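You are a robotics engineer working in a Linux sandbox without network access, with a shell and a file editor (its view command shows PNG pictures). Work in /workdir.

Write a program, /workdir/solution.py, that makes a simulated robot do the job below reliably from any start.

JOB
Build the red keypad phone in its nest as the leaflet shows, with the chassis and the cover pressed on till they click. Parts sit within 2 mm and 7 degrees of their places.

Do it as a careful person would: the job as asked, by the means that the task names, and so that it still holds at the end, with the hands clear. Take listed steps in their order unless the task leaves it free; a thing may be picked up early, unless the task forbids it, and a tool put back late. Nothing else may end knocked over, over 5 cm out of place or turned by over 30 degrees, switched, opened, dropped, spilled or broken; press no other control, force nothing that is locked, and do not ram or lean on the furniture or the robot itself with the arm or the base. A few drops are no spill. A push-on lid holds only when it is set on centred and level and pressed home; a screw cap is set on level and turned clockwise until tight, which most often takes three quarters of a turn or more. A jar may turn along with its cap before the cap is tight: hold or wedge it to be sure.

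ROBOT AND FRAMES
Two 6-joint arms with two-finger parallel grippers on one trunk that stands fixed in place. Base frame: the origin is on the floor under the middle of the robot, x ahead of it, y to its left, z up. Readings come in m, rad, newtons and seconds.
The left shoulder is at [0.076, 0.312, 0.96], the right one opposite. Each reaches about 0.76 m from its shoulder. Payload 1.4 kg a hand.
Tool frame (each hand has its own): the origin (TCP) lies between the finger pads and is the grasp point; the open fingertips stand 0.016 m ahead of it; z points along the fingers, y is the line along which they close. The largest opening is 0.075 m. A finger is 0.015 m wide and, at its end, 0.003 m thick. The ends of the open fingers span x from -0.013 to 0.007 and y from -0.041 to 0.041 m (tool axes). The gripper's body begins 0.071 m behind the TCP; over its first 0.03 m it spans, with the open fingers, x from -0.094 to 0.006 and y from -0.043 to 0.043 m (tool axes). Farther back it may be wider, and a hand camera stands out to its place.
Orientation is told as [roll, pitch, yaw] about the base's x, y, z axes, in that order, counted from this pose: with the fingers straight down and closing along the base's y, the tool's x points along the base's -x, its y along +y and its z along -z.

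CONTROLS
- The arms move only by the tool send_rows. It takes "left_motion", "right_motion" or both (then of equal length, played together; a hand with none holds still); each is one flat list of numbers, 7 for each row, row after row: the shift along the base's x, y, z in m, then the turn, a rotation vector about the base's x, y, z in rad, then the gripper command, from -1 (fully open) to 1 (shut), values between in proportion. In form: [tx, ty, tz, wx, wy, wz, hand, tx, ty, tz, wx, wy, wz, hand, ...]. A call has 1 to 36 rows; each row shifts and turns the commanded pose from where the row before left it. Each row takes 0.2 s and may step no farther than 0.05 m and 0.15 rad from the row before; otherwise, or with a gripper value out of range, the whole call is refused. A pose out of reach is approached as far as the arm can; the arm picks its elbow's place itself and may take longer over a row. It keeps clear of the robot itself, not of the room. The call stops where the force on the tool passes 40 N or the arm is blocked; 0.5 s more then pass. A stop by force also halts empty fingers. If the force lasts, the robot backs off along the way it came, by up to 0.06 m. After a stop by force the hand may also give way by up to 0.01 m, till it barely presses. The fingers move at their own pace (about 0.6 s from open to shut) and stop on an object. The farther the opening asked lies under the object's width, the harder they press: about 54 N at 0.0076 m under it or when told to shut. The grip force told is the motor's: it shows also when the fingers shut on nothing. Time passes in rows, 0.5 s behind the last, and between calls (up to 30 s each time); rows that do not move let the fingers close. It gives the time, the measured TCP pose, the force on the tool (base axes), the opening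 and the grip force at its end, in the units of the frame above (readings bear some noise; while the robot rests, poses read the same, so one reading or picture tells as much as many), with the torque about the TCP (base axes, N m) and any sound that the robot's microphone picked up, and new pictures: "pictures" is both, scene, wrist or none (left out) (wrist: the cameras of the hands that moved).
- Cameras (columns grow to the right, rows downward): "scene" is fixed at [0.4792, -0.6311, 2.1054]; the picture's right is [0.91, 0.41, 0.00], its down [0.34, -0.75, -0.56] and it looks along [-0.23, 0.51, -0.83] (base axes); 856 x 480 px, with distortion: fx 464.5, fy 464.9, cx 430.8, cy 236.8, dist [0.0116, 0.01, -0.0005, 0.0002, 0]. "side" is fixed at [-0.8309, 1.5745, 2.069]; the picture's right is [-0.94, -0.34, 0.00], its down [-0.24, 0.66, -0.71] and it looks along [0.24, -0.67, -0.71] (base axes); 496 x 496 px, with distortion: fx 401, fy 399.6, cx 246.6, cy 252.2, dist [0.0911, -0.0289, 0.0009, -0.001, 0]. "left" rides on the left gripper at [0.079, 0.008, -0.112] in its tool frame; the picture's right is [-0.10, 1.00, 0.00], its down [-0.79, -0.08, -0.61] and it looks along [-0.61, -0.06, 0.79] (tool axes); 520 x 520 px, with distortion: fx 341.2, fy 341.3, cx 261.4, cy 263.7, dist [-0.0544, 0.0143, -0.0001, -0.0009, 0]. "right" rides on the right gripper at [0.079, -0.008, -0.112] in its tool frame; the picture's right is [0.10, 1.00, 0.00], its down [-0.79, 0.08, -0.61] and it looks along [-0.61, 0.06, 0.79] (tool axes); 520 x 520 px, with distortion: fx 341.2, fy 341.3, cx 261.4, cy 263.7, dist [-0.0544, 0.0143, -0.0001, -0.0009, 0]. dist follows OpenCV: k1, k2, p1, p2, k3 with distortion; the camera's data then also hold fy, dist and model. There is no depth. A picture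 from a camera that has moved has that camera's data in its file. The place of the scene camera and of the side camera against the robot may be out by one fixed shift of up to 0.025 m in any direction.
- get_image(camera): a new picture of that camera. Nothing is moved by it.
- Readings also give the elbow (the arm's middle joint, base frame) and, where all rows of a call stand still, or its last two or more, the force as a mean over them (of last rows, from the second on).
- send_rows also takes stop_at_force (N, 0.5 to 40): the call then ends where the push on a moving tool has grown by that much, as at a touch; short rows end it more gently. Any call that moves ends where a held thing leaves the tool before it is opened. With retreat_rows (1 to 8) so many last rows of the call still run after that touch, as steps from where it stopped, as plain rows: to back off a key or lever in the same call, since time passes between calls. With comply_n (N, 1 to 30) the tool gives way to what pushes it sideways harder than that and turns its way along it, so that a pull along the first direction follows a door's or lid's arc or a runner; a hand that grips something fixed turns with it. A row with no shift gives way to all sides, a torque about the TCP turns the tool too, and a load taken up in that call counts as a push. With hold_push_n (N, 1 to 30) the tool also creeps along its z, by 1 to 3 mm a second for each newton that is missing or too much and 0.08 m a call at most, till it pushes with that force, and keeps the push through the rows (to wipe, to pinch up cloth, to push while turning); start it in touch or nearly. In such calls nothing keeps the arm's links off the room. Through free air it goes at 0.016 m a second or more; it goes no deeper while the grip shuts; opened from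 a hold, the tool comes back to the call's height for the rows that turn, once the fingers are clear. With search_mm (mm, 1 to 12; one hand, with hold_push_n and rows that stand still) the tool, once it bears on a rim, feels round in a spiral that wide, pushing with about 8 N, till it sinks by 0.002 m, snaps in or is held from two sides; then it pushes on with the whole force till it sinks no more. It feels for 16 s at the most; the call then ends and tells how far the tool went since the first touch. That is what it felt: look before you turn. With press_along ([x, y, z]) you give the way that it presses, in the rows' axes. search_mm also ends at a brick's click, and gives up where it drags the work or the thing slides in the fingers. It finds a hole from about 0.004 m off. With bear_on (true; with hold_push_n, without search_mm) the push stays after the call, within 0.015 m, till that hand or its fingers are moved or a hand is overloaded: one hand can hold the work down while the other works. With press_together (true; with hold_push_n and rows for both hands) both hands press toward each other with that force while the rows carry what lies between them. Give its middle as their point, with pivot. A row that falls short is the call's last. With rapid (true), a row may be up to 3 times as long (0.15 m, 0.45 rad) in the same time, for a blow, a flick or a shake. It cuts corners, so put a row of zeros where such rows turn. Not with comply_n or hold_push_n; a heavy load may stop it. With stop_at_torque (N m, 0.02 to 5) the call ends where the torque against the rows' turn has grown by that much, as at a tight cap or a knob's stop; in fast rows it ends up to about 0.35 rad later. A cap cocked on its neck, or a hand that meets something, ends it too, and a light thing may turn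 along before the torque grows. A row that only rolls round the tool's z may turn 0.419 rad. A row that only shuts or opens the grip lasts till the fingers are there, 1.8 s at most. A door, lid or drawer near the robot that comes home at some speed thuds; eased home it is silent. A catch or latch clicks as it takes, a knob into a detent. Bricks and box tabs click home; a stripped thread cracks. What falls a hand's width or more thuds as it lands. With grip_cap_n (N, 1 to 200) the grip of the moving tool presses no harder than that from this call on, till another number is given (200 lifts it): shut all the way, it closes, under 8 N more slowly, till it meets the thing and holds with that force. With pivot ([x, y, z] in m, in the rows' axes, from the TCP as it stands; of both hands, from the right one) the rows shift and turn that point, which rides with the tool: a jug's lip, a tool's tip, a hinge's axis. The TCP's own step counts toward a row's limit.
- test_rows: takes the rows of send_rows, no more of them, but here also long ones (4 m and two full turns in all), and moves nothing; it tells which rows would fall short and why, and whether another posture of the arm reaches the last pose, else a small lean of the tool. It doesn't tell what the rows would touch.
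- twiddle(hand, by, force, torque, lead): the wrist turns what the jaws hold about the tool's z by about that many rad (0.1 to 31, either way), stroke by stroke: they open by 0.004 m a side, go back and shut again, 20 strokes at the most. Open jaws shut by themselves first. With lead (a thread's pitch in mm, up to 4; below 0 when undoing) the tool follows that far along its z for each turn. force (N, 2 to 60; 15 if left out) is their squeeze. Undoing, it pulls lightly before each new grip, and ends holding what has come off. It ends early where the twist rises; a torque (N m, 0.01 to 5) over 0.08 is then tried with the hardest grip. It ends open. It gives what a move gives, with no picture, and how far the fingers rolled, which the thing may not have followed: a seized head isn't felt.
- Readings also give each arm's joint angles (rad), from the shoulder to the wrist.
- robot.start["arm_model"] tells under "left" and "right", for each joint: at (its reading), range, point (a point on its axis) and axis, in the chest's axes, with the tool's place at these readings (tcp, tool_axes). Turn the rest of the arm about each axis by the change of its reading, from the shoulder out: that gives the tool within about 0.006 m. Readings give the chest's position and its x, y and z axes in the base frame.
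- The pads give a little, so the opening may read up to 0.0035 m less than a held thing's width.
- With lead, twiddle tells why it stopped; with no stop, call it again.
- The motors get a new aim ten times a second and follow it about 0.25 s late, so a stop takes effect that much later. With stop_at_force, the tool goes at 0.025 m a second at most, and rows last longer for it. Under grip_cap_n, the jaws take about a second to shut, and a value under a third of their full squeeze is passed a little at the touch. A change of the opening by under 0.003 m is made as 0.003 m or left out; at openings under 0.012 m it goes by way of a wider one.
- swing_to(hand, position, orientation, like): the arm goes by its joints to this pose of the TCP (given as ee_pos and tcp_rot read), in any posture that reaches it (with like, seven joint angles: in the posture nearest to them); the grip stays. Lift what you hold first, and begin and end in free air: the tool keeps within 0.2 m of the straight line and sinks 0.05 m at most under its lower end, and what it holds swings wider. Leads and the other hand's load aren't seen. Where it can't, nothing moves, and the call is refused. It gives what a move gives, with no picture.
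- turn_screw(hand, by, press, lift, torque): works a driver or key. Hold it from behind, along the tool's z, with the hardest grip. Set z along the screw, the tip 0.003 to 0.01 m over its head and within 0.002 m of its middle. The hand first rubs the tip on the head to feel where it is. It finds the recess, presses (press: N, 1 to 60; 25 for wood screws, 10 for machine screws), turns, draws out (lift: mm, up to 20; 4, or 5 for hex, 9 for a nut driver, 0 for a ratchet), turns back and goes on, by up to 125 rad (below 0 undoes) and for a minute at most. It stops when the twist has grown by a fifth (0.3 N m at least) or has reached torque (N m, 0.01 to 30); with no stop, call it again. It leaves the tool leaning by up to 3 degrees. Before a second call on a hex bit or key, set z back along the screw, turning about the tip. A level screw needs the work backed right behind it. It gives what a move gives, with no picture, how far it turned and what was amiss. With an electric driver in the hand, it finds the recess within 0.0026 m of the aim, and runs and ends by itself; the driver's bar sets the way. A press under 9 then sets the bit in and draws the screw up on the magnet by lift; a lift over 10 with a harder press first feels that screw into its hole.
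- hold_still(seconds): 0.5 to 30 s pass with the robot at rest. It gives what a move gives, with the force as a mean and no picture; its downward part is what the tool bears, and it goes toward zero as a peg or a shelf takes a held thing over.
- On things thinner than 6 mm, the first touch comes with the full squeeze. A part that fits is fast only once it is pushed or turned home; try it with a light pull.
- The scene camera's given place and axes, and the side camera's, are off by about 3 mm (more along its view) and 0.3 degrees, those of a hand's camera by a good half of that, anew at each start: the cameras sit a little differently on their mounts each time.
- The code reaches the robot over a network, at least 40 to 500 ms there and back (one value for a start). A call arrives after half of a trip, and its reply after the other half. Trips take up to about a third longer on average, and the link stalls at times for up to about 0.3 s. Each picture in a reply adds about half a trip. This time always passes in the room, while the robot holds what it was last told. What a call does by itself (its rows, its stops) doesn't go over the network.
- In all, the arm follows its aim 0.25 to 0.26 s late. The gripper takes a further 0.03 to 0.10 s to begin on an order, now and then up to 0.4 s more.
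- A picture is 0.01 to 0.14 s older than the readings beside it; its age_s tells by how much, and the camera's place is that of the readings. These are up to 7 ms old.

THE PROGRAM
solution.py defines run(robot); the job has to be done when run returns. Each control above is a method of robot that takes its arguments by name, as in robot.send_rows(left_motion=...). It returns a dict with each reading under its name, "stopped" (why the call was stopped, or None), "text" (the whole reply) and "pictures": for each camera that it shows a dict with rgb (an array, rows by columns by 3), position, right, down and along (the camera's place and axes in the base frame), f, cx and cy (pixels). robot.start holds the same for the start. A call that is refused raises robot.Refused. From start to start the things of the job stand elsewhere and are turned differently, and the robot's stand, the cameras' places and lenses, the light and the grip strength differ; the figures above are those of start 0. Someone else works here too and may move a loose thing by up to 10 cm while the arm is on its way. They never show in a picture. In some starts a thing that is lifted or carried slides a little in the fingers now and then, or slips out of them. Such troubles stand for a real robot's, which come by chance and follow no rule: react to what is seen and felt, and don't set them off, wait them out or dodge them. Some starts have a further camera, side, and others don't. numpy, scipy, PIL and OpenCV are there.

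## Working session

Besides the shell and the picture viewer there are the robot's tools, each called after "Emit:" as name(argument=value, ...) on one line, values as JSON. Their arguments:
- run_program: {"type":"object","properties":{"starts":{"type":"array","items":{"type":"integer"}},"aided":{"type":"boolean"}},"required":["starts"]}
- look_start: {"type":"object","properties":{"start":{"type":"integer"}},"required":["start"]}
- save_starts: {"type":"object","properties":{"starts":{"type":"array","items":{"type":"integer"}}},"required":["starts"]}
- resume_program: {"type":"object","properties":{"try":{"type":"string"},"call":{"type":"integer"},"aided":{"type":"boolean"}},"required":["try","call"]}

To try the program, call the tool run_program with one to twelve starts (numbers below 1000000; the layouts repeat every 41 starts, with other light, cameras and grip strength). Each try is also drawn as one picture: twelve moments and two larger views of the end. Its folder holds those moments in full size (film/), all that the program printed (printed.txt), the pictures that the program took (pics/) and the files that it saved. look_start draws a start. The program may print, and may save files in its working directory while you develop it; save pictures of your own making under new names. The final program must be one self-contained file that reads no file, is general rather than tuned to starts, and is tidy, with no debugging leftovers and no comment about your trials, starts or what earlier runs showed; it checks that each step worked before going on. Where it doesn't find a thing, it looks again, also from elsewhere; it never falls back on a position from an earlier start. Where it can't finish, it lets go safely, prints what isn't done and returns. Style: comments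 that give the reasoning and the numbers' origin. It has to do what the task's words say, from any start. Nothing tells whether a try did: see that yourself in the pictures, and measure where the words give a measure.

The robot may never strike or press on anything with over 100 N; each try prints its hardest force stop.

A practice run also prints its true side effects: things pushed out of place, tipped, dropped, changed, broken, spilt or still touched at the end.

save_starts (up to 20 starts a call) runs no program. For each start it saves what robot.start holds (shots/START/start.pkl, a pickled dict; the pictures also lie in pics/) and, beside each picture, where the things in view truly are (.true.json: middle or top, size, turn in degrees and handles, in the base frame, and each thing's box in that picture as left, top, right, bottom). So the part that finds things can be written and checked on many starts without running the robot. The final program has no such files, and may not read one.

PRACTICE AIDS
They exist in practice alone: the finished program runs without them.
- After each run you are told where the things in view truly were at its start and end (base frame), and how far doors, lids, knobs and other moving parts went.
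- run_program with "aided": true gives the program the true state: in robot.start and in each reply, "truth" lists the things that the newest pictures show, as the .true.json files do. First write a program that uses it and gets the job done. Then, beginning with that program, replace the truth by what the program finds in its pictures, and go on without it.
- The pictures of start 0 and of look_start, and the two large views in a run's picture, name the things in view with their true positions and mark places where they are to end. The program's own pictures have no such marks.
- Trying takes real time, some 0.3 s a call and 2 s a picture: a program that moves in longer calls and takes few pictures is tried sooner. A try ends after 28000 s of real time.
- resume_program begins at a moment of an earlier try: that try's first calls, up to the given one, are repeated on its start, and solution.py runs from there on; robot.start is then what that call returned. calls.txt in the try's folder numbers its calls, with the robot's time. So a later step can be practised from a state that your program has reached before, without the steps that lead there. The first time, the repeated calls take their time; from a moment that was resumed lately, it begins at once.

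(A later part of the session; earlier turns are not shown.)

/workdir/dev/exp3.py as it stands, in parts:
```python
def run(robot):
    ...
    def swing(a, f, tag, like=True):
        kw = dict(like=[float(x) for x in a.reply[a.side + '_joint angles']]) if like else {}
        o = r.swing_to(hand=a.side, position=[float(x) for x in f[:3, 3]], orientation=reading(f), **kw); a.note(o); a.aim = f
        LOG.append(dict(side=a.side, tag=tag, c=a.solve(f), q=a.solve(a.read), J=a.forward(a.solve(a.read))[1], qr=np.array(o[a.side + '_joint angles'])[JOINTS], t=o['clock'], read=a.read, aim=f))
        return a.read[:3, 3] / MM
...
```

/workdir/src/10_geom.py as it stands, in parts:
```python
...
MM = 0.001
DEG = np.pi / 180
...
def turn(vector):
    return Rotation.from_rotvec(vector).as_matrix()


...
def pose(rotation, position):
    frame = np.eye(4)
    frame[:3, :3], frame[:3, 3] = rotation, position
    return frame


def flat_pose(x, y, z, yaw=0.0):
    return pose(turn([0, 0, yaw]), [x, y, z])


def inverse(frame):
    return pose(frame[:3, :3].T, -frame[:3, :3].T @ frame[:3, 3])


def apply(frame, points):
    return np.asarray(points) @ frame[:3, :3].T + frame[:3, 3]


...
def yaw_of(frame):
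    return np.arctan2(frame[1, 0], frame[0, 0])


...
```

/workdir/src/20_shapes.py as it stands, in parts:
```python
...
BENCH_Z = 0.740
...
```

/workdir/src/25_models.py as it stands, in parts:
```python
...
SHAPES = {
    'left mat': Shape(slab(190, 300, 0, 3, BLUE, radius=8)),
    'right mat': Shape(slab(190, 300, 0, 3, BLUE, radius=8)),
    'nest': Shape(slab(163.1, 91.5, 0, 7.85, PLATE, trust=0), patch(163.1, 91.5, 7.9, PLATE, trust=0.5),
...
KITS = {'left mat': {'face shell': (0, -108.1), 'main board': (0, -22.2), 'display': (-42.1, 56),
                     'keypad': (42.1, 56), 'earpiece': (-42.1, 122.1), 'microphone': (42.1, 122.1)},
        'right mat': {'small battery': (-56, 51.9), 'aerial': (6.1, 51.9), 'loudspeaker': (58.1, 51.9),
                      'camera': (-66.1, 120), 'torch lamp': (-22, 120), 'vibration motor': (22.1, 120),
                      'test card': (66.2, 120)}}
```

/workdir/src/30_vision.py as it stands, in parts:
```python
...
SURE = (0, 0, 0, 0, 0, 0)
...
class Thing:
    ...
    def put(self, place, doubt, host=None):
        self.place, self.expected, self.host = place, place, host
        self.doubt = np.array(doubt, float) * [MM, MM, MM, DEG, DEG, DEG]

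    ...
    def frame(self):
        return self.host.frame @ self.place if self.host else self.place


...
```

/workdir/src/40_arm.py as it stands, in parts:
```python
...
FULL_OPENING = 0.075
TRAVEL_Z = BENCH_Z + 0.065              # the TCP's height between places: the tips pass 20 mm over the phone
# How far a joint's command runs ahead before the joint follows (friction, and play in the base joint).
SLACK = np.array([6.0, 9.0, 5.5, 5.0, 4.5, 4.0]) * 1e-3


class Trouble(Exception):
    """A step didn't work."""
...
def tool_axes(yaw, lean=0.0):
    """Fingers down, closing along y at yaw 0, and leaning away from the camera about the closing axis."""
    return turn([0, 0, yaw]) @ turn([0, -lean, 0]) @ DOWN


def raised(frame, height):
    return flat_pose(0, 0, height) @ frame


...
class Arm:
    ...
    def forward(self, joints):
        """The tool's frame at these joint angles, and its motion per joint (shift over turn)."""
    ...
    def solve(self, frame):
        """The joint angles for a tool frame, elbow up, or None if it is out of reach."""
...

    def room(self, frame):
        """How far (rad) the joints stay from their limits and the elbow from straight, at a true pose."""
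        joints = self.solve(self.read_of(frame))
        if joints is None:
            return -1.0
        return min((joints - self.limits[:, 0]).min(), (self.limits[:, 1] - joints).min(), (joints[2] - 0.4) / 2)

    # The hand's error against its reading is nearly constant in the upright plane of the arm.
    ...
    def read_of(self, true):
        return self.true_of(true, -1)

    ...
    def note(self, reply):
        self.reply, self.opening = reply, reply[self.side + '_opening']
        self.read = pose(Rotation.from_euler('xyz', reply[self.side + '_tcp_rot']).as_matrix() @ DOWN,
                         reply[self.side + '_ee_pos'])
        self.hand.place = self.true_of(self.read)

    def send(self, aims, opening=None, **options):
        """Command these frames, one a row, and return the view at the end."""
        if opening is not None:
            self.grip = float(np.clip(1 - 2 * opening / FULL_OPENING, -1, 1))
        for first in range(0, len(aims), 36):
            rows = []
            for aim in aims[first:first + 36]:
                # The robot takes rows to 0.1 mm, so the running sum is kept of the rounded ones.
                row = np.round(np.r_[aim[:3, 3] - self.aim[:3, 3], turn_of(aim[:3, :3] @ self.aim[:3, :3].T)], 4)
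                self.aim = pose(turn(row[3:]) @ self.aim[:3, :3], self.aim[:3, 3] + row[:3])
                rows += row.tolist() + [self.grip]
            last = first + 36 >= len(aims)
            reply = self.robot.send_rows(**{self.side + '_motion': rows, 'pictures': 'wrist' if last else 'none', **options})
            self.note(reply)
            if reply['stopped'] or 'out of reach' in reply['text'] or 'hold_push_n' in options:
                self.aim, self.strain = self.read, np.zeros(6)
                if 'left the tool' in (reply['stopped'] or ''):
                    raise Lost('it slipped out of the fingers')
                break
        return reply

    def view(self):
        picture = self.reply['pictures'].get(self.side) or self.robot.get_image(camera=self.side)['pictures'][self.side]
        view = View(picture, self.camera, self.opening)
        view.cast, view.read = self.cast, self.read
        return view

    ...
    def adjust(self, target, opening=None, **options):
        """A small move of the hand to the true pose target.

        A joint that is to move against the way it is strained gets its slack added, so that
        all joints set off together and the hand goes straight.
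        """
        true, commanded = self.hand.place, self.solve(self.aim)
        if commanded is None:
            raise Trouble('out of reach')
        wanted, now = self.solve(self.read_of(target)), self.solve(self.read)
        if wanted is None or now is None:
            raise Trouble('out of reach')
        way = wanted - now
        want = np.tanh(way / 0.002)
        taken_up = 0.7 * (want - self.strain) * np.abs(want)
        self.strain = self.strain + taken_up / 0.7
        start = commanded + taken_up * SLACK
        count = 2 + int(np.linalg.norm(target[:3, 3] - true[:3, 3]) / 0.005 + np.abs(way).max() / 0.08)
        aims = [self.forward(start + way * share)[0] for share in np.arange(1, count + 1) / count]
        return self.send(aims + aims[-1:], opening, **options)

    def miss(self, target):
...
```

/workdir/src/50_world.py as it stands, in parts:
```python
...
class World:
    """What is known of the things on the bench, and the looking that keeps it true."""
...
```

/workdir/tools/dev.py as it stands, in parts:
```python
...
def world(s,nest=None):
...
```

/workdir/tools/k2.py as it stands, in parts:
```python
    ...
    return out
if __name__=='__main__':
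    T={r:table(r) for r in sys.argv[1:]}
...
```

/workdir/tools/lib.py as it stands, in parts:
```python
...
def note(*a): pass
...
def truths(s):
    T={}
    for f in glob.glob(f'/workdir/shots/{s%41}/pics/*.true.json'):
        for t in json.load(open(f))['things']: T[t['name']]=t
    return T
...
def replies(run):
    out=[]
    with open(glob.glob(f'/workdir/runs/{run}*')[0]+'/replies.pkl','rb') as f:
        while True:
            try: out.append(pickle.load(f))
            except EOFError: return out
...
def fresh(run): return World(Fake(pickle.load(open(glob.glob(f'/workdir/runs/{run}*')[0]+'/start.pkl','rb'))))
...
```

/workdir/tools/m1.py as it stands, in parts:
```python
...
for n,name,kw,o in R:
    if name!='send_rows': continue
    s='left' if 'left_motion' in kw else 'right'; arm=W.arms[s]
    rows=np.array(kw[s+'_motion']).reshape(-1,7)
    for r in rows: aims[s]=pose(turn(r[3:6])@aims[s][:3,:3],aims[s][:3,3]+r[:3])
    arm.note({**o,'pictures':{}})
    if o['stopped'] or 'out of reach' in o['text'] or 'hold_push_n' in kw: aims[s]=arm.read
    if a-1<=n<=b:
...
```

```bash
cd /workdir && export OMP_NUM_THREADS=1 OPENBLAS_NUM_THREADS=1; cat > tools/m2.py <<'EOF'
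import lib; from lib import *
np.set_printoptions(precision=1,suppress=True,linewidth=220,floatmode='fixed')
for run in sys.argv[1:]:
  W=fresh(run); R=replies(run)
  aims={s:W.arms[s].read for s in W.arms}; last={}
  for n,name,kw,o in R:
    if name!='send_rows': continue
    s='left' if 'left_motion' in kw else 'right'; arm=W.arms[s]
    rows=np.array(kw[s+'_motion']).reshape(-1,7)
    for r in rows: aims[s]=pose(turn(r[3:6])@aims[s][:3,:3],aims[s][:3,3]+r[:3])
    arm.note({**o,'pictures':{}})
    if o['stopped'] or 'out of reach' in o['text'] or 'hold_push_n' in kw: aims[s]=arm.read
    q=np.array(o[s+'_joint angles'])
    if s in last and not rows[:,:6].any() and 'hold_push_n' not in kw:
        print(run,n,s,len(rows),'grip',rows[0,6].round(2),'elbow',q[3].round(2),'dxyz',(arm.read[:3,3]-last[s][0])*1e3,'dq',(q-last[s][1])*1e3,'lag',(aims[s]-arm.read)[:3,3]*1e3, 'prev lag',last[s][2])
    last[s]=arm.read[:3,3],q,(aims[s]-arm.read)[:3,3]*1e3
EOF
python tools/m2.py 017_start7 | cut -c11-
```

```text
 18 left 6 grip 1.0 elbow 2.45 dxyz [0.1 0.3 0.0] dq [-2.0  0.0  0.0  0.0  0.0  0.0 -2.0] lag [-0.0 -0.3 -0.1] prev lag [ 0.1  0.0 -0.1]
 35 left 3 grip -0.58 elbow 1.05 dxyz [ 0.7 -0.2  0.9] dq [ 0.0  0.0  0.0 -4.0  2.0  0.0  0.0] lag [-0.4 -0.1 -0.7] prev lag [ 0.3 -0.3  0.2]
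 54 left 6 grip 1.0 elbow 1.36 dxyz [ 0.5  0.3 -0.3] dq [ 0.0  0.0  0.0  2.0 -3.0  0.0  0.0] lag [-0.2  0.7 -0.0] prev lag [ 0.3  1.0 -0.3]
 69 left 3 grip 0.51 elbow 0.73 dxyz [-0.6  1.0 -1.2] dq [-2.0 -3.0  0.0 12.0 -7.0 -2.0  0.0] lag [-0.0 -0.2  0.4] prev lag [-0.6  0.8 -0.8]
 80 left 6 grip 1.0 elbow 1.51 dxyz [ 0.8 -1.1  0.4] dq [ 3.0 -2.0  0.0  0.0  0.0 -2.0 -2.0] lag [-0.1 -0.2  0.1] prev lag [ 0.7 -1.3  0.5]
 89 left 3 grip 0.38 elbow 1.33 dxyz [0.6 1.3 0.2] dq [-4.0  0.0  0.0  2.0  0.0  0.0 -2.0] lag [ 0.6 -0.0 -0.3] prev lag [ 1.2  1.3 -0.1]
 100 left 6 grip 1.0 elbow 1.73 dxyz [0.5 0.4 0.9] dq [ 0.0  0.0  0.0 -4.0  3.0  3.0  0.0] lag [-0.6 -0.6 -1.0] prev lag [-0.1 -0.2 -0.1]
 102 left 3 grip -0.44 elbow 1.73 dxyz [0.0 0.3 0.0] dq [0.0 0.0 0.0 0.0 0.0 1.0 0.0] lag [-0.1 -0.5 -0.1] prev lag [-0.1 -0.2 -0.1]
 113 left 6 grip 1.0 elbow 1.73 dxyz [0.0 0.2 0.1] dq [ 0.0  0.0  0.0  1.0  0.0  0.0 -2.0] lag [ 0.4 -0.3 -0.0] prev lag [ 0.4 -0.1  0.1]
 123 left 3 grip -0.26 elbow 1.16 dxyz [ 0.1 -0.1 -0.2] dq [2.0 0.0 0.0 0.0 0.0 0.0 0.0] lag [0.3 0.3 0.2] prev lag [ 0.4  0.2 -0.0]
 134 left 6 grip 1.0 elbow 1.88 dxyz [0.3 0.6 0.3] dq [ 0.0  0.0  0.0 -2.0  2.0  4.0  4.0] lag [-0.8 -1.0 -0.4] prev lag [-0.5 -0.4 -0.1]
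 144 left 3 grip -0.21 elbow 1.17 dxyz [0.5 0.3 0.4] dq [-2.0  2.0  0.0 -5.0  5.0  0.0  0.0] lag [-0.5  0.1 -0.8] prev lag [ 0.0  0.4 -0.4]
 155 left 6 grip 1.0 elbow 2.14 dxyz [0.2 0.0 0.1] dq [0.0 0.0 0.0 0.0 0.0 0.0 0.0] lag [ 0.0 -0.1 -0.1] prev lag [ 0.2 -0.1 -0.0]
 164 left 3 grip -0.41 elbow 1.03 dxyz [0.2 0.2 0.0] dq [-1.0 -2.0  0.0  0.0  0.0  0.0  0.0] lag [ 0.0 -0.0 -0.1] prev lag [ 0.2  0.2 -0.1]
 184 left 6 grip 1.0 elbow 1.58 dxyz [-0.7 -0.4  0.2] dq [ 2.0 -2.0  0.0  0.0  0.0  0.0  2.0] lag [-0.7 -0.4 -0.0] prev lag [-1.4 -0.8  0.2]
 217 left 3 grip -0.59 elbow 1.02 dxyz [ 0.3 -0.2  0.1] dq [ 0.0  0.0  0.0  0.0 -2.0  0.0 -2.0] lag [ 0.1  0.4 -0.7] prev lag [ 0.4  0.2 -0.6]
 221 left 6 grip 1.0 elbow 1.0 dxyz [-1.4  0.4 -1.9] dq [2.0 4.0 0.0 0.0 2.0 0.0 2.0] lag [ 0.5 -0.3  0.8] prev lag [-0.9  0.1 -1.1]
 249 right 6 grip 1.0 elbow 0.65 dxyz [0.7 0.1 1.0] dq [  0.0   5.0   0.0 -15.0  10.0   0.0   0.0] lag [-0.2 -0.5 -1.3] prev lag [ 0.5 -0.4 -0.3]
 251 right 3 grip 0.25 elbow 0.66 dxyz [-2.3  0.3 -5.5] dq [  0.0  -3.0   0.0  31.0 -21.0   0.0   0.0] lag [ 1.3 -0.3  3.0] prev lag [-1.0 -0.0 -2.5]
 271 right 6 grip 1.0 elbow 0.64 dxyz [ 0.6 -0.2  3.5] dq [  0.0 -13.0   0.0  13.0  -5.0   0.0  -2.0] lag [ 0.4  0.9 -1.9] prev lag [1.0 0.7 1.6]
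 273 right 3 grip 0.25 elbow 0.66 dxyz [-2.5  0.0 -4.3] dq [  0.0  -5.0   0.0  26.0 -15.0   0.0   0.0] lag [2.3 0.3 3.4] prev lag [-0.2  0.3 -0.9]
 285 right 6 grip 1.0 elbow 0.65 dxyz [ 0.5 -1.5 -0.2] dq [-4.0  2.0  0.0 -3.0  2.0  0.0 -3.0] lag [-0.8  0.6 -0.7] prev lag [-0.3 -0.9 -0.9]
 346 right 3 grip 0.43 elbow 1.36 dxyz [ 0.2 -0.3 -0.2] dq [0.0 0.0 0.0 0.0 0.0 0.0 0.0] lag [-1.1  0.8 -0.2] prev lag [-0.9  0.5 -0.4]
 348 left 2 grip -1.0 elbow 2.25 dxyz [-0.6  0.2  0.2] dq [-4.0 -6.0  0.0  3.0 -3.0 -2.0  2.0] lag [ 3.2 -2.5 90.0] prev lag [ 2.6 -2.3 90.2]
 360 right 6 grip 1.0 elbow 0.92 dxyz [-1.4 -0.1 -1.8] dq [ 2.0  2.0  0.0  6.0 -2.0  0.0 -2.0] lag [ 0.9 -0.1  1.4] prev lag [-0.5 -0.2 -0.4]
 362 right 3 grip 0.39 elbow 0.92 dxyz [-0.2  0.4 -0.2] dq [2.0 0.0 0.0 0.0 0.0 0.0 0.0] lag [-0.3 -0.1  0.2] prev lag [-0.5  0.3  0.0]
 380 right 6 grip 1.0 elbow 0.92 dxyz [-0.3  0.1 -0.2] dq [ 2.0 -1.0  0.0  3.0 -2.0  0.0  2.0] lag [ 0.3 -0.1  0.4] prev lag [-0.0 -0.0  0.2]
 382 right 3 grip 0.39 elbow 0.92 dxyz [-0.1  0.0 -0.1] dq [ 0.0  0.0  0.0  0.0  0.0  0.0 -2.0] lag [ 0.1 -0.0  0.1] prev lag [-0.0 -0.0  0.0]
 396 right 6 grip 1.0 elbow 0.92 dxyz [-0.5  0.1 -0.7] dq [ 0.0  0.0  0.0  1.0 -2.0  0.0  0.0] lag [0.3 0.2 1.1] prev lag [-0.2  0.3  0.4]
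 398 right 3 grip 0.39 elbow 0.92 dxyz [0.0 0.4 0.0] dq [0.0 0.0 0.0 0.0 0.0 0.0 0.0] lag [ 0.6 -0.0  0.9] prev lag [0.6 0.4 0.9]
 408 right 6 grip 1.0 elbow 0.96 dxyz [-0.8  0.9 -0.4] dq [ 1.0 -2.0  0.0  6.0 -2.0  0.0  0.0] lag [1.5 0.4 1.1] prev lag [0.7 1.3 0.7]
 459 right 3 grip 0.57 elbow 0.99 dxyz [0.4 0.8 0.1] dq [ 0.0  0.0  0.0  3.0 -7.0 -2.0  0.0] lag [-0.0 -1.6 -0.7] prev lag [ 0.4 -0.8 -0.6]
 461 left 2 grip -1.0 elbow 2.25 dxyz [0.3 0.0 0.1] dq [ 0.0  0.0  0.0  0.0 -2.0 -2.0  1.0] lag [ 2.9 -2.5 89.9] prev lag [ 3.2 -2.5 90.0]
 474 right 6 grip 1.0 elbow 0.97 dxyz [-0.7  0.0 -1.5] dq [ 0.0  0.0  0.0  7.0 -5.0  0.0  0.0] lag [-0.0  0.3  0.5] prev lag [-0.7  0.3 -1.0]
 532 right 3 grip 0.51 elbow 1.27 dxyz [ 0.1 -0.1 -0.2] dq [0.0 0.0 0.0 0.0 0.0 0.0 0.0] lag [-0.4 -0.4 -0.9] prev lag [-0.3 -0.5 -1.1]
 534 left 2 grip -1.0 elbow 2.25 dxyz [0.1 0.0 0.1] dq [0.0 0.0 0.0 0.0 0.0 0.0 0.0] lag [ 2.8 -2.5 89.8] prev lag [ 2.9 -2.5 89.9]
 556 right 6 grip 1.0 elbow 1.11 dxyz [-0.9 -0.3 -0.5] dq [ 0.0 -2.0  0.0  7.0  0.0  0.0 -4.0] lag [0.9 0.3 0.5] prev lag [-0.0 -0.0  0.0]
 558 right 3 grip -0.12 elbow 1.11 dxyz [-0.1 -0.2 -0.1] dq [0.0 1.0 0.0 0.0 0.0 0.0 0.0] lag [-0.1  0.5  0.2] prev lag [-0.2  0.3  0.1]
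 570 right 6 grip 1.0 elbow 1.11 dxyz [-0.1  0.1  0.0] dq [0.0 0.0 0.0 0.0 0.0 0.0 0.0] lag [ 0.2 -0.4 -0.5] prev lag [ 0.1 -0.3 -0.5]
 579 right 3 grip 0.06 elbow 1.13 dxyz [0.0 0.0 0.0] dq [0.0 0.0 0.0 0.0 0.0 0.0 0.0] lag [-0.1 -0.1 -0.2] prev lag [-0.1 -0.1 -0.2]
 581 left 2 grip -1.0 elbow 2.25 dxyz [0.1 0.0 0.0] dq [0.0 0.0 0.0 0.0 0.0 0.0 0.0] lag [ 2.7 -2.5 89.8] prev lag [ 2.8 -2.5 89.8]
 591 right 6 grip 1.0 elbow 1.3 dxyz [0.3 0.0 0.1] dq [ 0.0  0.0  0.0  0.0  0.0  0.0 -2.0] lag [ 0.5 -0.1  0.8] prev lag [ 0.8 -0.1  0.9]
 638 right 3 grip 0.22 elbow 0.94 dxyz [-0.4  0.1  0.1] dq [ 2.0  0.0  0.0 -2.0  3.0  0.0  0.0] lag [ 0.5 -0.4 -0.7] prev lag [ 0.1 -0.3 -0.6]
 640 left 2 grip -1.0 elbow 2.25 dxyz [0.0 0.0 0.0] dq [ 0.0  0.0  0.0  0.0 -2.0  0.0  0.0] lag [ 2.7 -2.5 89.8] prev lag [ 2.7 -2.5 89.8]
 661 right 6 grip 1.0 elbow 0.9 dxyz [0.2 0.5 0.1] dq [ 0.0 -1.0  0.0  2.0 -1.0  1.0  0.0] lag [-0.6  0.3 -0.3] prev lag [-0.4  0.8 -0.2]
 663 right 3 grip 0.28 elbow 0.89 dxyz [0.0 0.0 0.0] dq [0.0 0.0 0.0 0.0 0.0 0.0 2.0] lag [-0.0  0.2 -1.1] prev lag [-0.0  0.2 -1.1]
 675 right 6 grip 1.0 elbow 0.92 dxyz [-0.5 -2.4 -0.2] dq [-4.0  0.0  0.0  0.0  0.0  2.0 -2.0] lag [0.5 0.4 0.5] prev lag [-0.0 -2.0  0.3]
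 677 right 3 grip 0.28 elbow 0.92 dxyz [0.0 0.1 0.0] dq [ 0.0  0.0  0.0 -2.0  0.0  0.0  0.0] lag [-0.1 -0.1 -0.1] prev lag [-0.1 -0.0 -0.1]
 683 right 6 grip 1.0 elbow 0.89 dxyz [-1.0  0.8 -1.1] dq [ 0.0  0.0  0.0  2.0  2.0 -2.0  0.0] lag [ 0.8 -0.7  0.7] prev lag [-0.2  0.1 -0.4]
 685 right 3 grip 0.28 elbow 0.89 dxyz [0.0 0.0 0.0] dq [0.0 0.0 0.0 0.0 0.0 0.0 0.0] lag [-0.0 -0.1  0.0] prev lag [-0.0 -0.1  0.0]
 691 right 6 grip 1.0 elbow 0.9 dxyz [-0.3  1.3 -0.6] dq [ 2.0  0.0  0.0  1.0 -1.0  0.0 -2.0] lag [ 0.4 -0.0  0.4] prev lag [ 0.1  1.3 -0.2]
 693 right 3 grip 0.28 elbow 0.9 dxyz [-0.3 -1.2 -0.9] dq [-2.0  0.0  0.0  0.0  0.0  0.0  0.0] lag [ 0.1 -0.2  0.3] prev lag [-0.2 -1.4 -0.6]
```

```bash
cd /workdir && export OMP_NUM_THREADS=1 OPENBLAS_NUM_THREADS=1; cat > tools/m3.py <<'EOF'
import lib; from lib import *
np.set_printoptions(precision=1,suppress=True,linewidth=220,floatmode='fixed')
run=sys.argv[1]; a,b=int(sys.argv[2]),int(sys.argv[3])
for n,name,kw,o in replies(run):
    if a<=n<=b:
        s='left' if 'left_motion' in kw else 'right'
        rows=np.array(kw.get(s+'_motion',[0]*7)).reshape(-1,7)
        print(n,name,s,len(rows),'sum',rows[:,:3].sum(0)*1e3,'grip',rows[-1,6].round(2),{k:v for k,v in kw.items() if 'motion' not in k and k!='pictures'},'pos',np.array(o[s+'_ee_pos'])*1e3,'op',round(o[s+'_opening']*1e3,1),'F',o[s+'_force'],o['stopped'])
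        if len(sys.argv)>4: print(o['text'])
EOF
python tools/m3.py 017_start7 222 231; python tools/m3.py 017_start7 228 229 t | cut -c1-400
```

```text
222 send_rows left 5 sum [ -0.9   0.7 -14.7] grip 1.0 {} pos [431.7  -0.5 784.7] op 0.6 F [1.2, -0.8, 0.3] None
228 send_rows left 7 sum [-0.9  2.9 20.7] grip -1.0 {} pos [458.9  -4.5 778.5] op 74.7 F [0.5, 0.0, 23.9] None
clock: 493.8
left_ee_pos: [0.4589, -0.0045, 0.7785]
left_tcp_rot: [0.129, -0.089, -1.613]
left_force: [0.5, 0.0, 23.9]
left_torque: [0.33, 0.95, -0.01]
left_opening: 0.0747
left_grip_force: 0.1
left_joint angles: [0.724, 1.049, 0.0, 1.052, 0.883, 1.583, -0.883]
left_elbow: [0.2461, 0.1349, 1.092]
right_ee_pos: [0.269, -0.399, 0.9488]
right_tcp_rot: [-0.025, 0.014, -0.016]
right_force: [-0.7, -0.1, -0.9]
right_torque: [0.01, 0.05, 0.01]
right_opening: 0.075
right_grip_force: 0.1
right_joint angles: [-0.358, 0.014, 0.0, 1.941, 1.194, 1.599, -0.342]
right_elbow: [0.0822, -0.308, 1.2241]
left joints allow a turn about the tool's z of: [1.047, -2.967]
chest position: [-0.0001, -0.0, 0.9601]
chest axes: [[1.0, 0.0, 0.0003], [0.0, 1.0, 0.0], [-0.0003, 0.0, 1.0]]
229 send_rows left 19 sum [-148.4  389.8  154.9] grip -1.0 {} pos [280.6 392.6 856.8] op 75.0 F [1.4, 0.0, -0.1] None
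clock: 500.0
left_ee_pos: [0.2806, 0.3926, 0.8568]
left_tcp_rot: [-0.021, -0.092, -0.049]
left_force: [1.4, 0.0, -0.1]
left_torque: [-0.03, 0.02, -0.03]
left_opening: 0.075
left_grip_force: 0.1
left_joint angles: [-0.363, 0.079, 0.0, 2.243, 0.745, 1.515, -0.41]
left_elbow: [0.098, 0.314, 1.223]
right_ee_pos: [0.269, -0.399, 0.9488]
right_tcp_rot: [-0.025, 0.014, -0.016]
right_force: [0.2, -0.2, 0.8]
right_torque: [0.02, 0.01, -0.01]
right_opening: 0.075
right_grip_force: 0.1
right_joint angles: [-0.36, 0.014, 0.0, 1.941, 1.194, 1.599, -0.342]
right_elbow: [0.0822, -0.308, 1.2241]
left joints allow a turn about the tool's z of: [1.745, -2.618]
chest position: [0.0002, -0.0, 0.9601]
chest axes: [[1.0, 0.0, 0.0], [0.0, 1.0, 0.0], [0.0, 0.0, 1.0]]Traceback (most recent call last):
  File "/workdir/tools/m3.py", line 8, in <module>
    print(n,name,s,len(rows),'sum',rows[:,:3].sum(0)*1e3,'grip',rows[-1,6].round(2),{k:v for k,v in kw.items() if 'motion' not in k and k!='pictures'},'pos',np.array(o[s+'_ee_pos'])*1e3,'op',round(o[s+'_opening']*1e3,1),'F',o[s+'_force'],o['stopped'])
                                                                                                                                                                      ~^^^^^^^^^^^^^
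KeyError: 'right_ee_pos'
```

```bash
cd /workdir && export OMP_NUM_THREADS=1 OPENBLAS_NUM_THREADS=1; sed -i "s/    if a<=n<=b:/    if a<=n<=b and name=='send_rows':/" tools/m3.py; cat > /tmp/x.py <<'EOF'
import sys; sys.path.insert(0,'/workdir/tools')
from lib import *
for n,name,kw,o in replies('017_start7'):
    if 222<=n<=229: print(n,name,[l for l in o['text'].split('\n') if not l.startswith(('right','chest','left_j','left_el','left j','left_tor','left_grip'))])
EOF
python /tmp/x.py | cut -c1-600; python tools/m3.py 017_start45 232 240; cat runs/017_start7/calls.txt | sed -n 220,232p | cut -c1-250
```

```text
222 send_rows ['clock: 467.2', 'left_ee_pos: [0.4317, -0.0005, 0.7847]', 'left_tcp_rot: [0.023, -0.059, -1.607]', 'left_force: [1.2, -0.8, 0.3]', 'left_opening: 0.0006']
223 get_image ['taken']
224 send_rows ['clock: 470.1', 'left_ee_pos: [0.4317, -0.0008, 0.7804]', 'left_tcp_rot: [0.023, -0.059, -1.607]', 'left_force: [-1.2, 1.4, 0.8]', 'left_opening: 0.0006']
225 send_rows ['clock: 476.9', 'left_ee_pos: [0.4334, -0.001, 0.7776]', 'left_tcp_rot: [0.033, -0.059, -1.608]', 'left_force: [-0.9, 0.2, 11.0]', 'left_mean force: [-1.24, 0.28, 9.31]', 'left_opening: 0.0006']
226 send_rows ['clock: 483.7', 'left_ee_pos: [0.4334, -0.0015, 0.7747]', 'left_tcp_rot: [0.039, -0.051, -1.608]', 'left_force: [-5.4, 3.2, 20.5]', 'left_mean force: [-5.79, 3.02, 18.8]', 'left_opening: 0.0006']
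227 send_rows ['clock: 490.5', 'left_ee_pos: [0.4325, -0.0024, 0.7714]', 'left_tcp_rot: [0.038, -0.026, -1.604]', 'left_force: [-7.5, 2.8, 30.2]', 'left_mean force: [-7.97, 3.44, 28.22]', 'left_opening: 0.0006', 'heard: snap']
228 send_rows ['clock: 493.8', 'left_ee_pos: [0.4589, -0.0045, 0.7785]', 'left_tcp_rot: [0.129, -0.089, -1.613]', 'left_force: [0.5, 0.0, 23.9]', 'left_opening: 0.0747']
229 send_rows ['clock: 500.0', 'left_ee_pos: [0.2806, 0.3926, 0.8568]', 'left_tcp_rot: [-0.021, -0.092, -0.049]', 'left_force: [1.4, 0.0, -0.1]', 'left_opening: 0.075']
232 send_rows left 3 sum [ 1.2 -1.9  3.2] grip 1.0 {} pos [386.4  18.8 783.7] op 0.0 F [-3.0, 2.3, 0.7] None
234 send_rows left 4 sum [-1.1  0.7 -7.4] grip 1.0 {} pos [386.3  18.4 780.9] op 0.0 F [0.5, -1.0, 2.2] None
235 send_rows left 25 sum [0.0 0.0 0.0] grip 1.0 {'hold_push_n': 10, 'press_along': [0, 0, -1]} pos [386.8  18.2 779.4] op 0.0 F [-1.8, -0.1, 10.7] None
236 send_rows left 25 sum [0.0 0.0 0.0] grip 1.0 {'hold_push_n': 20, 'press_along': [0, 0, -1]} pos [386.9  18.0 778.0] op 0.0 F [-3.4, 0.0, 20.7] None
237 send_rows left 25 sum [0.0 0.0 0.0] grip 1.0 {'hold_push_n': 30, 'press_along': [0, 0, -1]} pos [386.5  18.1 775.7] op 0.0 F [-7.1, 3.6, 30.1] None
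238 send_rows left 7 sum [-0.6  2.6 19.5] grip -1.0 {} pos [385.1  16.9 778.0] op 38.1 F [3.6, -3.8, 1.0] stopped in row 3 (left hand): the force on the tool passed its limit at 40 N (the readings are from after the stop); the commanded pose is now the measured one
239 send_rows left 20 sum [-116.8  384.3  172.6] grip -1.0 {} pos [270.8 398.5 944.1] op 41.4 F [2.1, 0.4, 0.2] None
240 send_rows right 20 sum [ 176.0  163.8 -156.6] grip 0.25 {} pos [ 444.8 -235.1  795.0] op 28.6 F [0.6, 0.1, 0.4] None
220 460.8 s send_rows
221 465.4 s send_rows
222 467.2 s send_rows
223 467.5 s get_image
224 470.1 s send_rows
225 476.9 s send_rows
226 483.7 s send_rows
227 490.5 s send_rows
228 493.8 s send_rows
229 500.0 s send_rows
230 505.0 s send_rows
231 508.2 s send_rows
232 510.1 s send_rows
```

```bash
cd /workdir && export OMP_NUM_THREADS=1 OPENBLAS_NUM_THREADS=1; cat > /tmp/x.py <<'EOF'
import sys; sys.path.insert(0,'/workdir/tools')
from lib import *
import os
for d in sorted(glob.glob('/workdir/runs/*')):
    if not os.path.exists(d+'/replies.pkl'): continue
    R=replies(os.path.basename(d))
    for n,name,kw,o in R:
        if o.get('stopped') and 'left the tool' in o['stopped']:
            s='left' if 'left_motion' in kw else 'right'
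            print(d,n,o['stopped'],o[s+'_ee_pos'],o[s+'_opening'],[l for l in o['text'].split('\n') if 'heard' in l], len(kw[s+'_motion'])//7)
EOF
python /tmp/x.py; tail -12 runs/015_start4/log.txt runs/015_start4/printed.txt 2>/dev/null| cut -c1-200; cat shots/0/pics/000_scene.true.json | python -c "import json,sys; d=json.load(sys.stdin); [print(t) for t in d['things'][:4]]; print([t['name'] for t in d['things']])"
```

```text
/workdir/runs/015_start4 156 stopped in row 12 (left hand): the held thing left the tool; the commanded pose is now the measured one [0.276, 0.0205, 0.8191] 0.0309 [] 29
{'name': 'face shell', 'centre': [0.364, 0.348, 0.755], 'size': [0.124, 0.054, 0.01], 'yaw': -106.0, 'tilt': 0, 'foot_top_z': [0.75, 0.76], 'box': [498, 217, 528, 247]}
{'name': 'earpiece', 'centre': [0.596, 0.327, 0.752], 'size': [0.01, 0.018, 0.005], 'yaw': -106.0, 'tilt': 0, 'foot_top_z': [0.75, 0.755]}
{'name': 'display', 'centre': [0.533, 0.344, 0.752], 'size': [0.042, 0.04, 0.005], 'yaw': -106.0, 'tilt': 0, 'foot_top_z': [0.75, 0.755], 'box': [551, 242, 567, 256]}
{'name': 'keypad', 'centre': [0.51, 0.264, 0.752], 'size': [0.044, 0.042, 0.005], 'yaw': -106.0, 'tilt': 0, 'foot_top_z': [0.75, 0.755], 'box': [537, 257, 554, 272]}
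['face shell', 'earpiece', 'display', 'keypad', 'main board', 'camera', 'torch lamp', 'loudspeaker', 'vibration motor', 'small battery', 'aerial', 'test card', 'chassis', 'battery cover', 'thumb nut', 'thumb nut']
```

```bash
cd /workdir && python - <<'EOF'
import re
p='src/40_arm.py'; s=open(p).read()
s=s.replace('''    def room(self, frame):
        """How far (rad) the joints stay from their limits and the elbow from straight, at a true pose."""
        joints = self.solve(self.read_of(frame))
        if joints is None:
            return -1.0
        return min((joints - self.limits[:, 0]).min(), (self.limits[:, 1] - joints).min(), (joints[2] - 0.4) / 2)
''','''    def room(self, frame, bend=STEADY_BEND):
        """How far (rad) the joints stay from their limits and the elbow from this bend, at a true pose."""
        joints = self.solve(self.read_of(frame))
        if joints is None:
            return -1.0
        return min((joints - self.limits[:, 0]).min(), (self.limits[:, 1] - joints).min(), (joints[2] - bend) / 2)
''')
s=s.replace('''SLACK = np.array([6.0, 9.0, 5.5, 5.0, 4.5, 4.0]) * 1e-3
''','''SLACK = np.array([6.0, 9.0, 5.5, 5.0, 4.5, 4.0]) * 1e-3
STEADY_BEND = 0.7                       # with its elbow straighter than this (rad) the hand wanders by some mm
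MOST_LAG = 0.008                        # a command this far beyond an obstacle presses with about 4 N
''')
s=s.replace("if reply['stopped'] or 'out of reach' in reply['text'] or 'hold_push_n' in options:","if reply['stopped'] or 'out of reach' in reply['text']:")
s=s.replace('''        true, commanded = self.hand.place, self.solve(self.aim)
        if commanded is None:
            raise Trouble('out of reach')
        wanted, now = self.solve(self.read_of(target)), self.solve(self.read)
        if wanted is None or now is None:
            raise Trouble('out of reach')
''','''        lag = np.clip(self.aim[:3, 3] - self.read[:3, 3], -MOST_LAG, MOST_LAG)
        frames = pose(self.aim[:3, :3], self.read[:3, 3] + lag), self.read_of(target), self.read
        commanded, wanted, now = joints = [self.solve(frame) for frame in frames]
        if any(angles is None for angles in joints):
            raise Trouble('it is out of reach')
''')
s=s.replace('''        count = 2 + int(np.linalg.norm(target[:3, 3] - true[:3, 3]) / 0.005 + np.abs(way).max() / 0.08)
        aims = [self.forward(start + way * share)[0] for share in np.arange(1, count + 1) / count]
        return self.send(aims + aims[-1:], opening, **options)
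''','''        count = 1 + int(np.linalg.norm(target[:3, 3] - self.hand.place[:3, 3]) / 0.004 + np.abs(way).max() / 0.08)
        aims = [self.forward(start + way * share)[0] for share in np.arange(1, count + 1) / count]
        # A picture is a little older than the readings, so the hand rests for a row before one.
        return self.send(aims + aims[-1:] * ('pictures' not in options), opening, **options)
''')
open(p,'w').write(s)
EOF
cat > src/60_plan.py <<'EOF'


# ---------------------------------------------------------------- the job

Step = namedtuple('Step', 'part host seat guide tip across squeeze')
# The leaflet's steps in order. seat: the part's place in its host (mm). guide: how far over the seat
# walls or pins begin to guide it. tip: the fingertips' height over its underside, chosen to clear
# the pocket's wall. across: the axes along which the fingers have room beside it. squeeze: in N.
STEPS = [
    Step('face shell', 'nest', (0, 0, 7.6), 3.4, 1.0, 'y', 20),
    Step('microphone', 'face shell', (53.7, 0, 2.0), 2, 2.1, 'xy', 15),
    Step('earpiece', 'face shell', (-52.9, 0, 2.0), 2, 2.1, 'xy', 15),
    Step('keypad', 'face shell', (23.9, 0, 2.4), 2, 2.1, 'y', 15),
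    Step('display', 'face shell', (-23.7, 0, 2.8), 2, 2.1, 'y', 15),
    Step('main board', 'face shell', (0, 0, 7.0), 3, -1.5, 'y', 15),
    Step('chassis', 'face shell', (0, 0, 4.5), 4, 2.0, 'y', 25),
    Step('vibration motor', 'chassis', (-17.9, 0, 7.5), 2, 1.8, 'y', 15),
    Step('torch lamp', 'chassis', (-50.8, 15.6, 7.5), 2, 2.2, 'xy', 15),
    Step('camera', 'chassis', (-50.8, -8.2, 7.5), 2, 2.1, 'x', 15),
    Step('aerial', 'chassis', (53.7, 0, 7.5), 2, 2.2, 'xy', 15),
    Step('loudspeaker', 'chassis', (-33.1, 0, 7.5), 2, 2.2, 'y', 15),
    Step('test card', 'chassis', (-2.7, 0, 11), 2, -1.8, 'x', 5),
    Step('small battery', 'chassis', (28, 0, 7.5), 2, 2.4, 'y', 20),
    Step('battery cover', 'chassis', (0, 0, 7.1), 3, 2.0, 'y', 25),
]
CLICKING = ('chassis', 'battery cover')
FINGER_END = 16.3                       # mm ahead of the TCP, where the fingertips touch
LEANS = (0, 5, -5, 10, -10, 15, 20, -20, 25, 30, 35, 40, 45)
DETOUR_COST = 1.5                       # as much as a lean of 18 degrees
Grip = namedtuple('Grip', 'arm hold width lean')


def hold_on(shape, yaw, lean, tip):
    """The hand's frame in a part's frame, with the fingers' patch of contact at the part's middle."""
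    x, z = (values.ravel() for values in np.meshgrid(np.arange(-20, 6.1, 0.2), np.arange(FINGER_END, 0, -0.2)))
    # The inner face of a finger: a straight front edge, a flat end and a slanting back edge.
    face = np.c_[x, 0 * x, z][x > -6.3 - 0.73 * (FINGER_END - z)] * MM
    axes = tool_axes(yaw, lean)
    face = face @ axes.T
    lift = tip - face[:, 2].min()
    touching = (face[:, 2] + lift >= 0) & (face[:, 2] + lift <= shape.high[0, 2])
    return pose(axes, [*-face[touching, :2].mean(0), lift])


def grips_on(shape, arms, across, tip):
    """All the ways to hold a part; at yaw 0 the fingers close along its y."""
    return [Grip(arm, hold_on(shape, quarter * np.pi / 2, lean * DEG, tip * MM), shape.size[1 - quarter % 2], lean)
            for lean in LEANS for quarter in range(4) for arm in arms
            if 'yx'[quarter % 2] in across and shape.size[1 - quarter % 2] < FULL_OPENING - 0.01]


def awkwardness(grip, *places):
    """How poor a grip is for a part at these places: a lean narrows both the hold and the view."""
    room = 1
    for place in places:
        end = place @ grip.hold
        room = min(room, grip.arm.room(end))
        if room < 0.07 or grip.arm.room(raised(end, TRAVEL_Z + 0.005 - end[2, 3]), 0.4) < 0.07:
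            return np.inf
    return (grip.lean / 15) ** 2 + 0.1 / room


def ranked(grips, *places):
    """The grips that reach all the places, as (cost, grip), best first."""
    costs = [(awkwardness(grip, *places), grip) for grip in grips]
    return sorted((entry for entry in costs if entry[0] < np.inf), key=lambda entry: entry[0])


def free_spots(world, part):
    """Spots on the bare bench with room for the part and the fingers, nearest to the nest first."""
    nest, reach = world['nest'].frame, np.hypot(*part.shape.size[:2]) / 2 + 0.018
    spots = np.stack(np.meshgrid(np.arange(0.27, 0.5, 0.01), np.arange(-0.25, 0.25, 0.01), BENCH_Z), -1).reshape(-1, 3)
    for thing in world.known:
        if thing is not part:
            beyond = np.abs(apply(inverse(thing.frame), spots)[:, :2]) - thing.shape.size[:2] / 2
            spots = spots[np.linalg.norm(np.maximum(beyond, 0), axis=1) > reach]
    return spots[np.linalg.norm(spots - nest[:3, 3] + [0.05, 0, 0], axis=1).argsort()]


def plan(world, step, seat):
    """The grip for the part where it lies, and where to put it down for a better one (None: straight to its seat)."""
    part, arms = world[step.part], world.arms.values()
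    fitting = ranked(grips_on(part.shape, arms, step.across, step.tip), seat)
    direct = ranked([grip for _, grip in fitting], part.frame, seat)
    # What is thin can't be taken up from the bench again.
    if direct and (step.tip < 0 or direct[0][0] < fitting[0][0] + DETOUR_COST):
        return direct[0][1], None
    fetching = ranked(grips_on(part.shape, arms, 'xy', 0.5), part.frame)
    best = (direct[0][0], direct[0][1], None) if direct else (np.inf, None, None)
    for spot in free_spots(world, part)[:60:12]:
        for yaw in np.arange(12) * 30 * DEG:
            stage = flat_pose(*spot, yaw)
            onward = ranked([grip for _, grip in fitting[:3]], stage, seat)
            for _, grip in fetching[:4] * bool(onward):
                cost = DETOUR_COST + onward[0][0] + 0.15 * awkwardness(grip, part.frame, stage)
                if cost < best[0]:
                    best = cost, grip, stage
        if best[2] is not None:
            break
    if best[1] is None:
        raise Trouble('no hand reaches it')
    return best[1:]
EOF
cat > tools/d3.py <<'EOF'
import lib; from lib import *
class Fake:
    def __init__(s,st): s.start=st
NEST={0:(480,59),1:(432,108),10:(492,55),12:(391,-41),2:(385,8),3:(384,61),33:(492,8),5:(390,12),6:(392,-90),7:(438,11),8:(390,-88),9:(450,-35),4:(384,10)}
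def layout(s):
    nx,ny=NEST[s]
    T=truths(s); W=World(Fake(pickle.load(open(f'/workdir/shots/{s}/start.pkl','rb'))))
    for m,ref in(('left mat','main board'),('right mat','small battery')):
        W[m].place=flat_pose(*T[ref]['centre'][:2],BENCH_Z,T[ref]['yaw']*DEG)@flat_pose(*(-np.array(KITS[m][ref])*MM),0)
    for n in('chassis','battery cover'): W[n].place=flat_pose(*T[n]['centre'][:2],BENCH_Z,T[n]['yaw']*DEG)
    W['nest'].place=flat_pose(nx*MM,ny*MM,BENCH_Z,-np.pi/2); W.known=list(W.things.values()); return W
def word(g): return f"{g.arm.side[0]}{'x' if abs(g.hold[0,1])>.5 else 'y'}{g.lean}"
if __name__=='__main__':
  for s in map(int,sys.argv[1:]) if sys.argv[1:] else NEST:
    W=layout(s); out=[]; t0=time.time()
    for st in STEPS:
        p=W[st.part]; goal=W[st.host].frame@flat_pose(*np.array(st.seat)*MM); w=st.part.split()[-1][:4]+':'
        try:
            for k in range(3):
                g,stage=plan(W,st,goal); w+=word(g)
                if stage is None: break
                p.put(stage,SURE); w+=f'>({stage[0,3]:.2f},{stage[1,3]:.2f})'
        except Trouble: w+='NONE'
        out.append(w); p.put(flat_pose(*np.array(st.seat)*MM),SURE,W[st.host])
    print(f'{s:2d} {time.time()-t0:.0f}s',' '.join(out),flush=True)
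EOF
export OMP_NUM_THREADS=1 OPENBLAS_NUM_THREADS=1; (python tools/d3.py 0 1 10 12 2 3 > /tmp/a.txt &  python tools/d3.py 33 5 6 7 8 9 4 > /tmp/b.txt; wait); cat /tmp/a.txt /tmp/b.txt
```

```text
 0 29s shel:ly5 micr:lx15 earp:lx20>(0.40,0.06)ly0 keyp:ly10 disp:ly0 boar:ly5 chas:ly10 moto:rx20>(0.40,0.06)ly5 lamp:rx25>(0.40,0.06)ly5 came:rx25>(0.40,0.06)lx5 aeri:rx15 loud:ry0>(0.40,0.06)ly5 card:rx25 batt:ry0>(0.38,0.06)ly10 cove:ry0>(0.34,0.06)ly5
 1 27s shel:ly-5 micr:ly0 earp:ly0 keyp:ly0 disp:ly0 boar:ly0 chas:ly0 moto:rx15>(0.35,0.11)ly0 lamp:rx20>(0.36,0.11)ly0 came:rx20>(0.35,0.11)lx0 aeri:rx15 loud:ry-5>(0.35,0.11)ly0 card:rx30 batt:ry0>(0.33,0.11)ly0 cove:ry0>(0.30,0.11)ly0
10 27s shel:ly10 micr:lx15 earp:lx15 keyp:ly15 disp:ly5 boar:ly10 chas:ly10 moto:rx20>(0.41,0.05)ly5 lamp:rx25>(0.42,0.05)ly0 came:rx30>(0.41,0.05)lx5 aeri:rx15 loud:ry0>(0.41,0.05)ly5 card:rx30 batt:ry0>(0.39,0.05)ly15 cove:ry0>(0.36,0.05)ly10
12 15s shel:ly5 micr:ly15 earp:ly0 keyp:ly10 disp:ly5 boar:ly5 chas:ry-5 moto:ry0 lamp:ry5 came:rx5 aeri:ry0 loud:ry0 card:rx0 batt:ry0 cove:NONE
 2 10s shel:ly0 micr:ly5 earp:ly0 keyp:ly5 disp:ly0 boar:ly0 chas:ry0 moto:ry5 lamp:ry10 came:rx5 aeri:ry0 loud:ry5 card:rx0 batt:ry0 cove:NONE
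 3 15s shel:ly0 micr:ly0 earp:ly0 keyp:ly0 disp:ly0 boar:ly0 chas:ry5 moto:ry10 lamp:ry0>(0.31,0.06)ly0 came:ry0>(0.31,0.06)lx0 aeri:ry0 loud:ry15 card:rx5 batt:ry5 cove:ry5
33 31s shel:ly15 micr:lx25>(0.42,0.01)ry10 earp:lx25>(0.41,0.01)ly5 keyp:ly20 disp:ly10 boar:ly15 chas:ry20 moto:rx15>(0.41,0.01)ly15 lamp:rx20>(0.42,0.01)ly-5 came:rx20>(0.41,0.01)lx10 aeri:rx10 loud:ry0>(0.41,0.01)ly10 card:rx20 batt:ry15 cove:NONE
 5 14s shel:ly0 micr:lx5 earp:ly0 keyp:ly5 disp:ly0 boar:ly0 chas:ly0 moto:ry5 lamp:rx10 came:rx5 aeri:ry0 loud:ry5 card:rx5 batt:ry0 cove:ry5
 6 20s shel:ry10 micr:ly0>(0.32,-0.09)ry0 earp:lx5 keyp:ly0>(0.29,-0.03)ry0 disp:ly10 boar:ly15 chas:ry0 moto:ry0 lamp:ry0 came:rx0 aeri:ry0 loud:ry0 card:rx0 batt:ry0 cove:ry0
 7 17s shel:ly5 micr:lx15 earp:ly0 keyp:ly10 disp:ly5 boar:ly5 chas:ly5 moto:rx20>(0.36,0.01)ly5 lamp:rx20>(0.36,0.01)ly0 came:rx25>(0.36,0.01)lx0 aeri:ry0 loud:ry15 card:rx15 batt:ry5 cove:ry10
 8 15s shel:ry0 micr:lx10>(0.31,-0.09)ry0 earp:lx5 keyp:ly0>(0.29,-0.08)ry0 disp:ly10 boar:ry10 chas:ry0 moto:ry0 lamp:ry0 came:rx0 aeri:ry0 loud:ry0 card:rx0 batt:ry0 cove:ry0
 9 17s shel:ry15 micr:ly-5>(0.37,-0.04)ry0 earp:ly5 keyp:ly0>(0.29,-0.01)ry0 disp:ly10 boar:ly15 chas:ry5 moto:ry5 lamp:rx15 came:rx10 aeri:ry0 loud:ry10 card:rx5 batt:ry0 cove:ly15
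 4 11s shel:ly0 micr:lx5 earp:ly0 keyp:ly0 disp:ly0 boar:ly0 chas:ly0 moto:ry5 lamp:ry10 came:rx5 aeri:ry0 loud:ry5 card:rx0 batt:ry0 cove:ly15
```

```bash
cd /workdir && export OMP_NUM_THREADS=1 OPENBLAS_NUM_THREADS=1; cat > /tmp/x.py <<'EOF'
import sys; sys.path.insert(0,'/workdir/tools')
from d3 import *
for s in (12,2,33):
    W=layout(s)
    for st in STEPS[:-1]: W[st.part].put(flat_pose(*np.array(st.seat)*MM),SURE,W[st.host])
    st=STEPS[-1]; p=W[st.part]; print(s,p.frame[:2,3],yaw_of(p.frame)/DEG, len(free_spots(W,p)), free_spots(W,p)[:3,:2])
    print([(round(c,2),word(g)) for c,g in ranked(grips_on(p.shape,W.arms.values(),'xy',0.5),p.frame)][:5])
    arm=W.arms['right']
    for q in (0,2):
        for lean in (0,-10,-20,10):
            print(q,lean,arm.solve(p.frame@hold_on(p.shape,q*np.pi/2,lean*DEG,0.002)))
print(arm.limits)
for s in range(41):
    T=truths(s); print(s,[(T[n]['centre'][:2],T[n]['yaw']) for n in ('chassis','battery cover') if n in T])
EOF
python /tmp/x.py
```

```text
12 [ 0.24 -0.09] 92.0 0 []
[(np.float64(0.13), 'ry0'), (np.float64(0.24), 'ry5'), (np.float64(0.25), 'ry-5'), (np.float64(0.37), 'ly0'), (np.float64(0.4), 'ly5')]
0 0 [ 0.96  0.49  2.2   0.45  1.57 -0.65]
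0 -10 [ 1.01  0.61  2.04  0.64  1.67 -0.59]
0 -20 [ 1.05  0.75  1.87  0.83  1.75 -0.52]
0 10 [ 0.89  0.39  2.35  0.28  1.46 -0.71]
2 0 None
2 -10 None
2 -20 None
2 10 None
2 [ 0.6 -0.3] 19.0 0 []
[(np.float64(2.41), 'ry20'), (np.float64(3.17), 'ry25'), (np.float64(4.3), 'ry30'), (np.float64(5.7), 'ry35'), (np.float64(7.33), 'ry40')]
0 0 None
0 -10 None
0 -20 None
0 10 None
2 0 None
2 -10 None
2 -20 None
2 10 None
33 [ 0.69 -0.3 ] -103.0 112 [[0.36 0.01]
 [0.36 0.  ]
 [0.36 0.02]]
[]
0 0 None
0 -10 None
0 -20 None
0 10 None
2 0 None
2 -10 None
2 -20 None
2 10 None
[[-2.58  3.02]
 [-1.54  2.06]
 [ 0.03  3.05]
 [-1.54  1.54]
 [ 0.03  3.11]
 [-2.06  2.06]]
0 [([0.339, -0.117], -85.0), ([0.462, -0.248], 77.0)]
1 [([0.294, 0.164], -125.0), ([0.389, -0.081], 82.0)]
2 [([0.245, -0.129], -83.0), ([0.599, -0.301], 19.0)]
3 [([0.211, -0.25], -105.0), ([0.238, 0.021], 158.0)]
4 [([0.239, 0.016], 28.0), ([0.516, 0.047], -91.0)]
5 [([0.254, -0.054], 22.0), ([0.457, -0.353], 160.0)]
6 [([0.282, -0.398], -156.0), ([0.218, -0.065], -81.0)]
7 [([0.296, -0.01], -63.0), ([0.403, -0.215], -115.0)]
8 [([0.234, -0.143], -34.0), ([0.236, -0.385], 104.0)]
9 [([0.288, -0.307], 66.0), ([0.294, -0.11], 43.0)]
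10 [([0.35, 0.035], 41.0), ([0.375, -0.253], -41.0)]
11 [([0.243, -0.308], -89.0), ([0.231, 0.053], 92.0)]
12 [([0.226, -0.278], -42.0), ([0.238, -0.093], 92.0)]
13 [([0.405, -0.385], -173.0), ([0.299, -0.098], 54.0)]
14 [([0.282, -0.262], -102.0), ([0.371, -0.21], -83.0)]
15 [([0.259, -0.075], -63.0), ([0.354, -0.196], -91.0)]
16 [([0.289, -0.131], 110.0), ([0.306, -0.263], -147.0)]
17 [([0.261, -0.228], -95.0), ([0.297, -0.107], -167.0)]
18 [([0.26, -0.28], 158.0), ([0.253, -0.037], 54.0)]
19 [([0.448, -0.396], -9.0), ([0.294, -0.036], 162.0)]
20 [([0.277, -0.093], -95.0), ([0.234, -0.363], -46.0)]
21 [([0.286, 0.065], 47.0), ([0.539, -0.313], 176.0)]
22 [([0.189, -0.112], 90.0), ([0.265, -0.274], 17.0)]
23 [([0.315, -0.162], 169.0), ([0.289, -0.394], 5.0)]
24 [([0.221, -0.183], -109.0), ([0.321, -0.043], -41.0)]
25 [([0.538, -0.399], -163.0), ([0.29, -0.076], -65.0)]
26 [([0.477, -0.305], -177.0), ([0.317, -0.108], 4.0)]
27 [([0.25, 0.077], -160.0), ([0.311, -0.196], -82.0)]
28 [([0.34, -0.162], 92.0), ([0.434, -0.297], -125.0)]
29 [([0.259, -0.061], -144.0), ([0.308, -0.307], 93.0)]
30 [([0.303, -0.004], -123.0), ([0.463, -0.291], 170.0)]
31 [([0.321, 0.093], 178.0), ([0.295, -0.202], 11.0)]
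32 [([0.239, -0.12], 166.0), ([0.204, -0.317], 99.0)]
33 [([0.322, -0.283], -117.0), ([0.693, -0.3], -103.0)]
34 [([0.371, -0.333], 151.0), ([0.186, -0.063], -84.0)]
35 [([0.242, -0.062], 62.0), ([0.326, -0.298], -5.0)]
36 [([0.501, -0.283], 17.0), ([0.36, 0.034], -158.0)]
37 [([0.396, -0.298], -38.0), ([0.588, -0.16], 116.0)]
38 [([0.351, -0.258], -40.0), ([0.295, -0.069], -16.0)]
39 [([0.335, 0.075], -41.0), ([0.385, -0.17], 145.0)]
40 [([0.29, -0.113], 80.0), ([0.384, -0.378], 162.0)]
```

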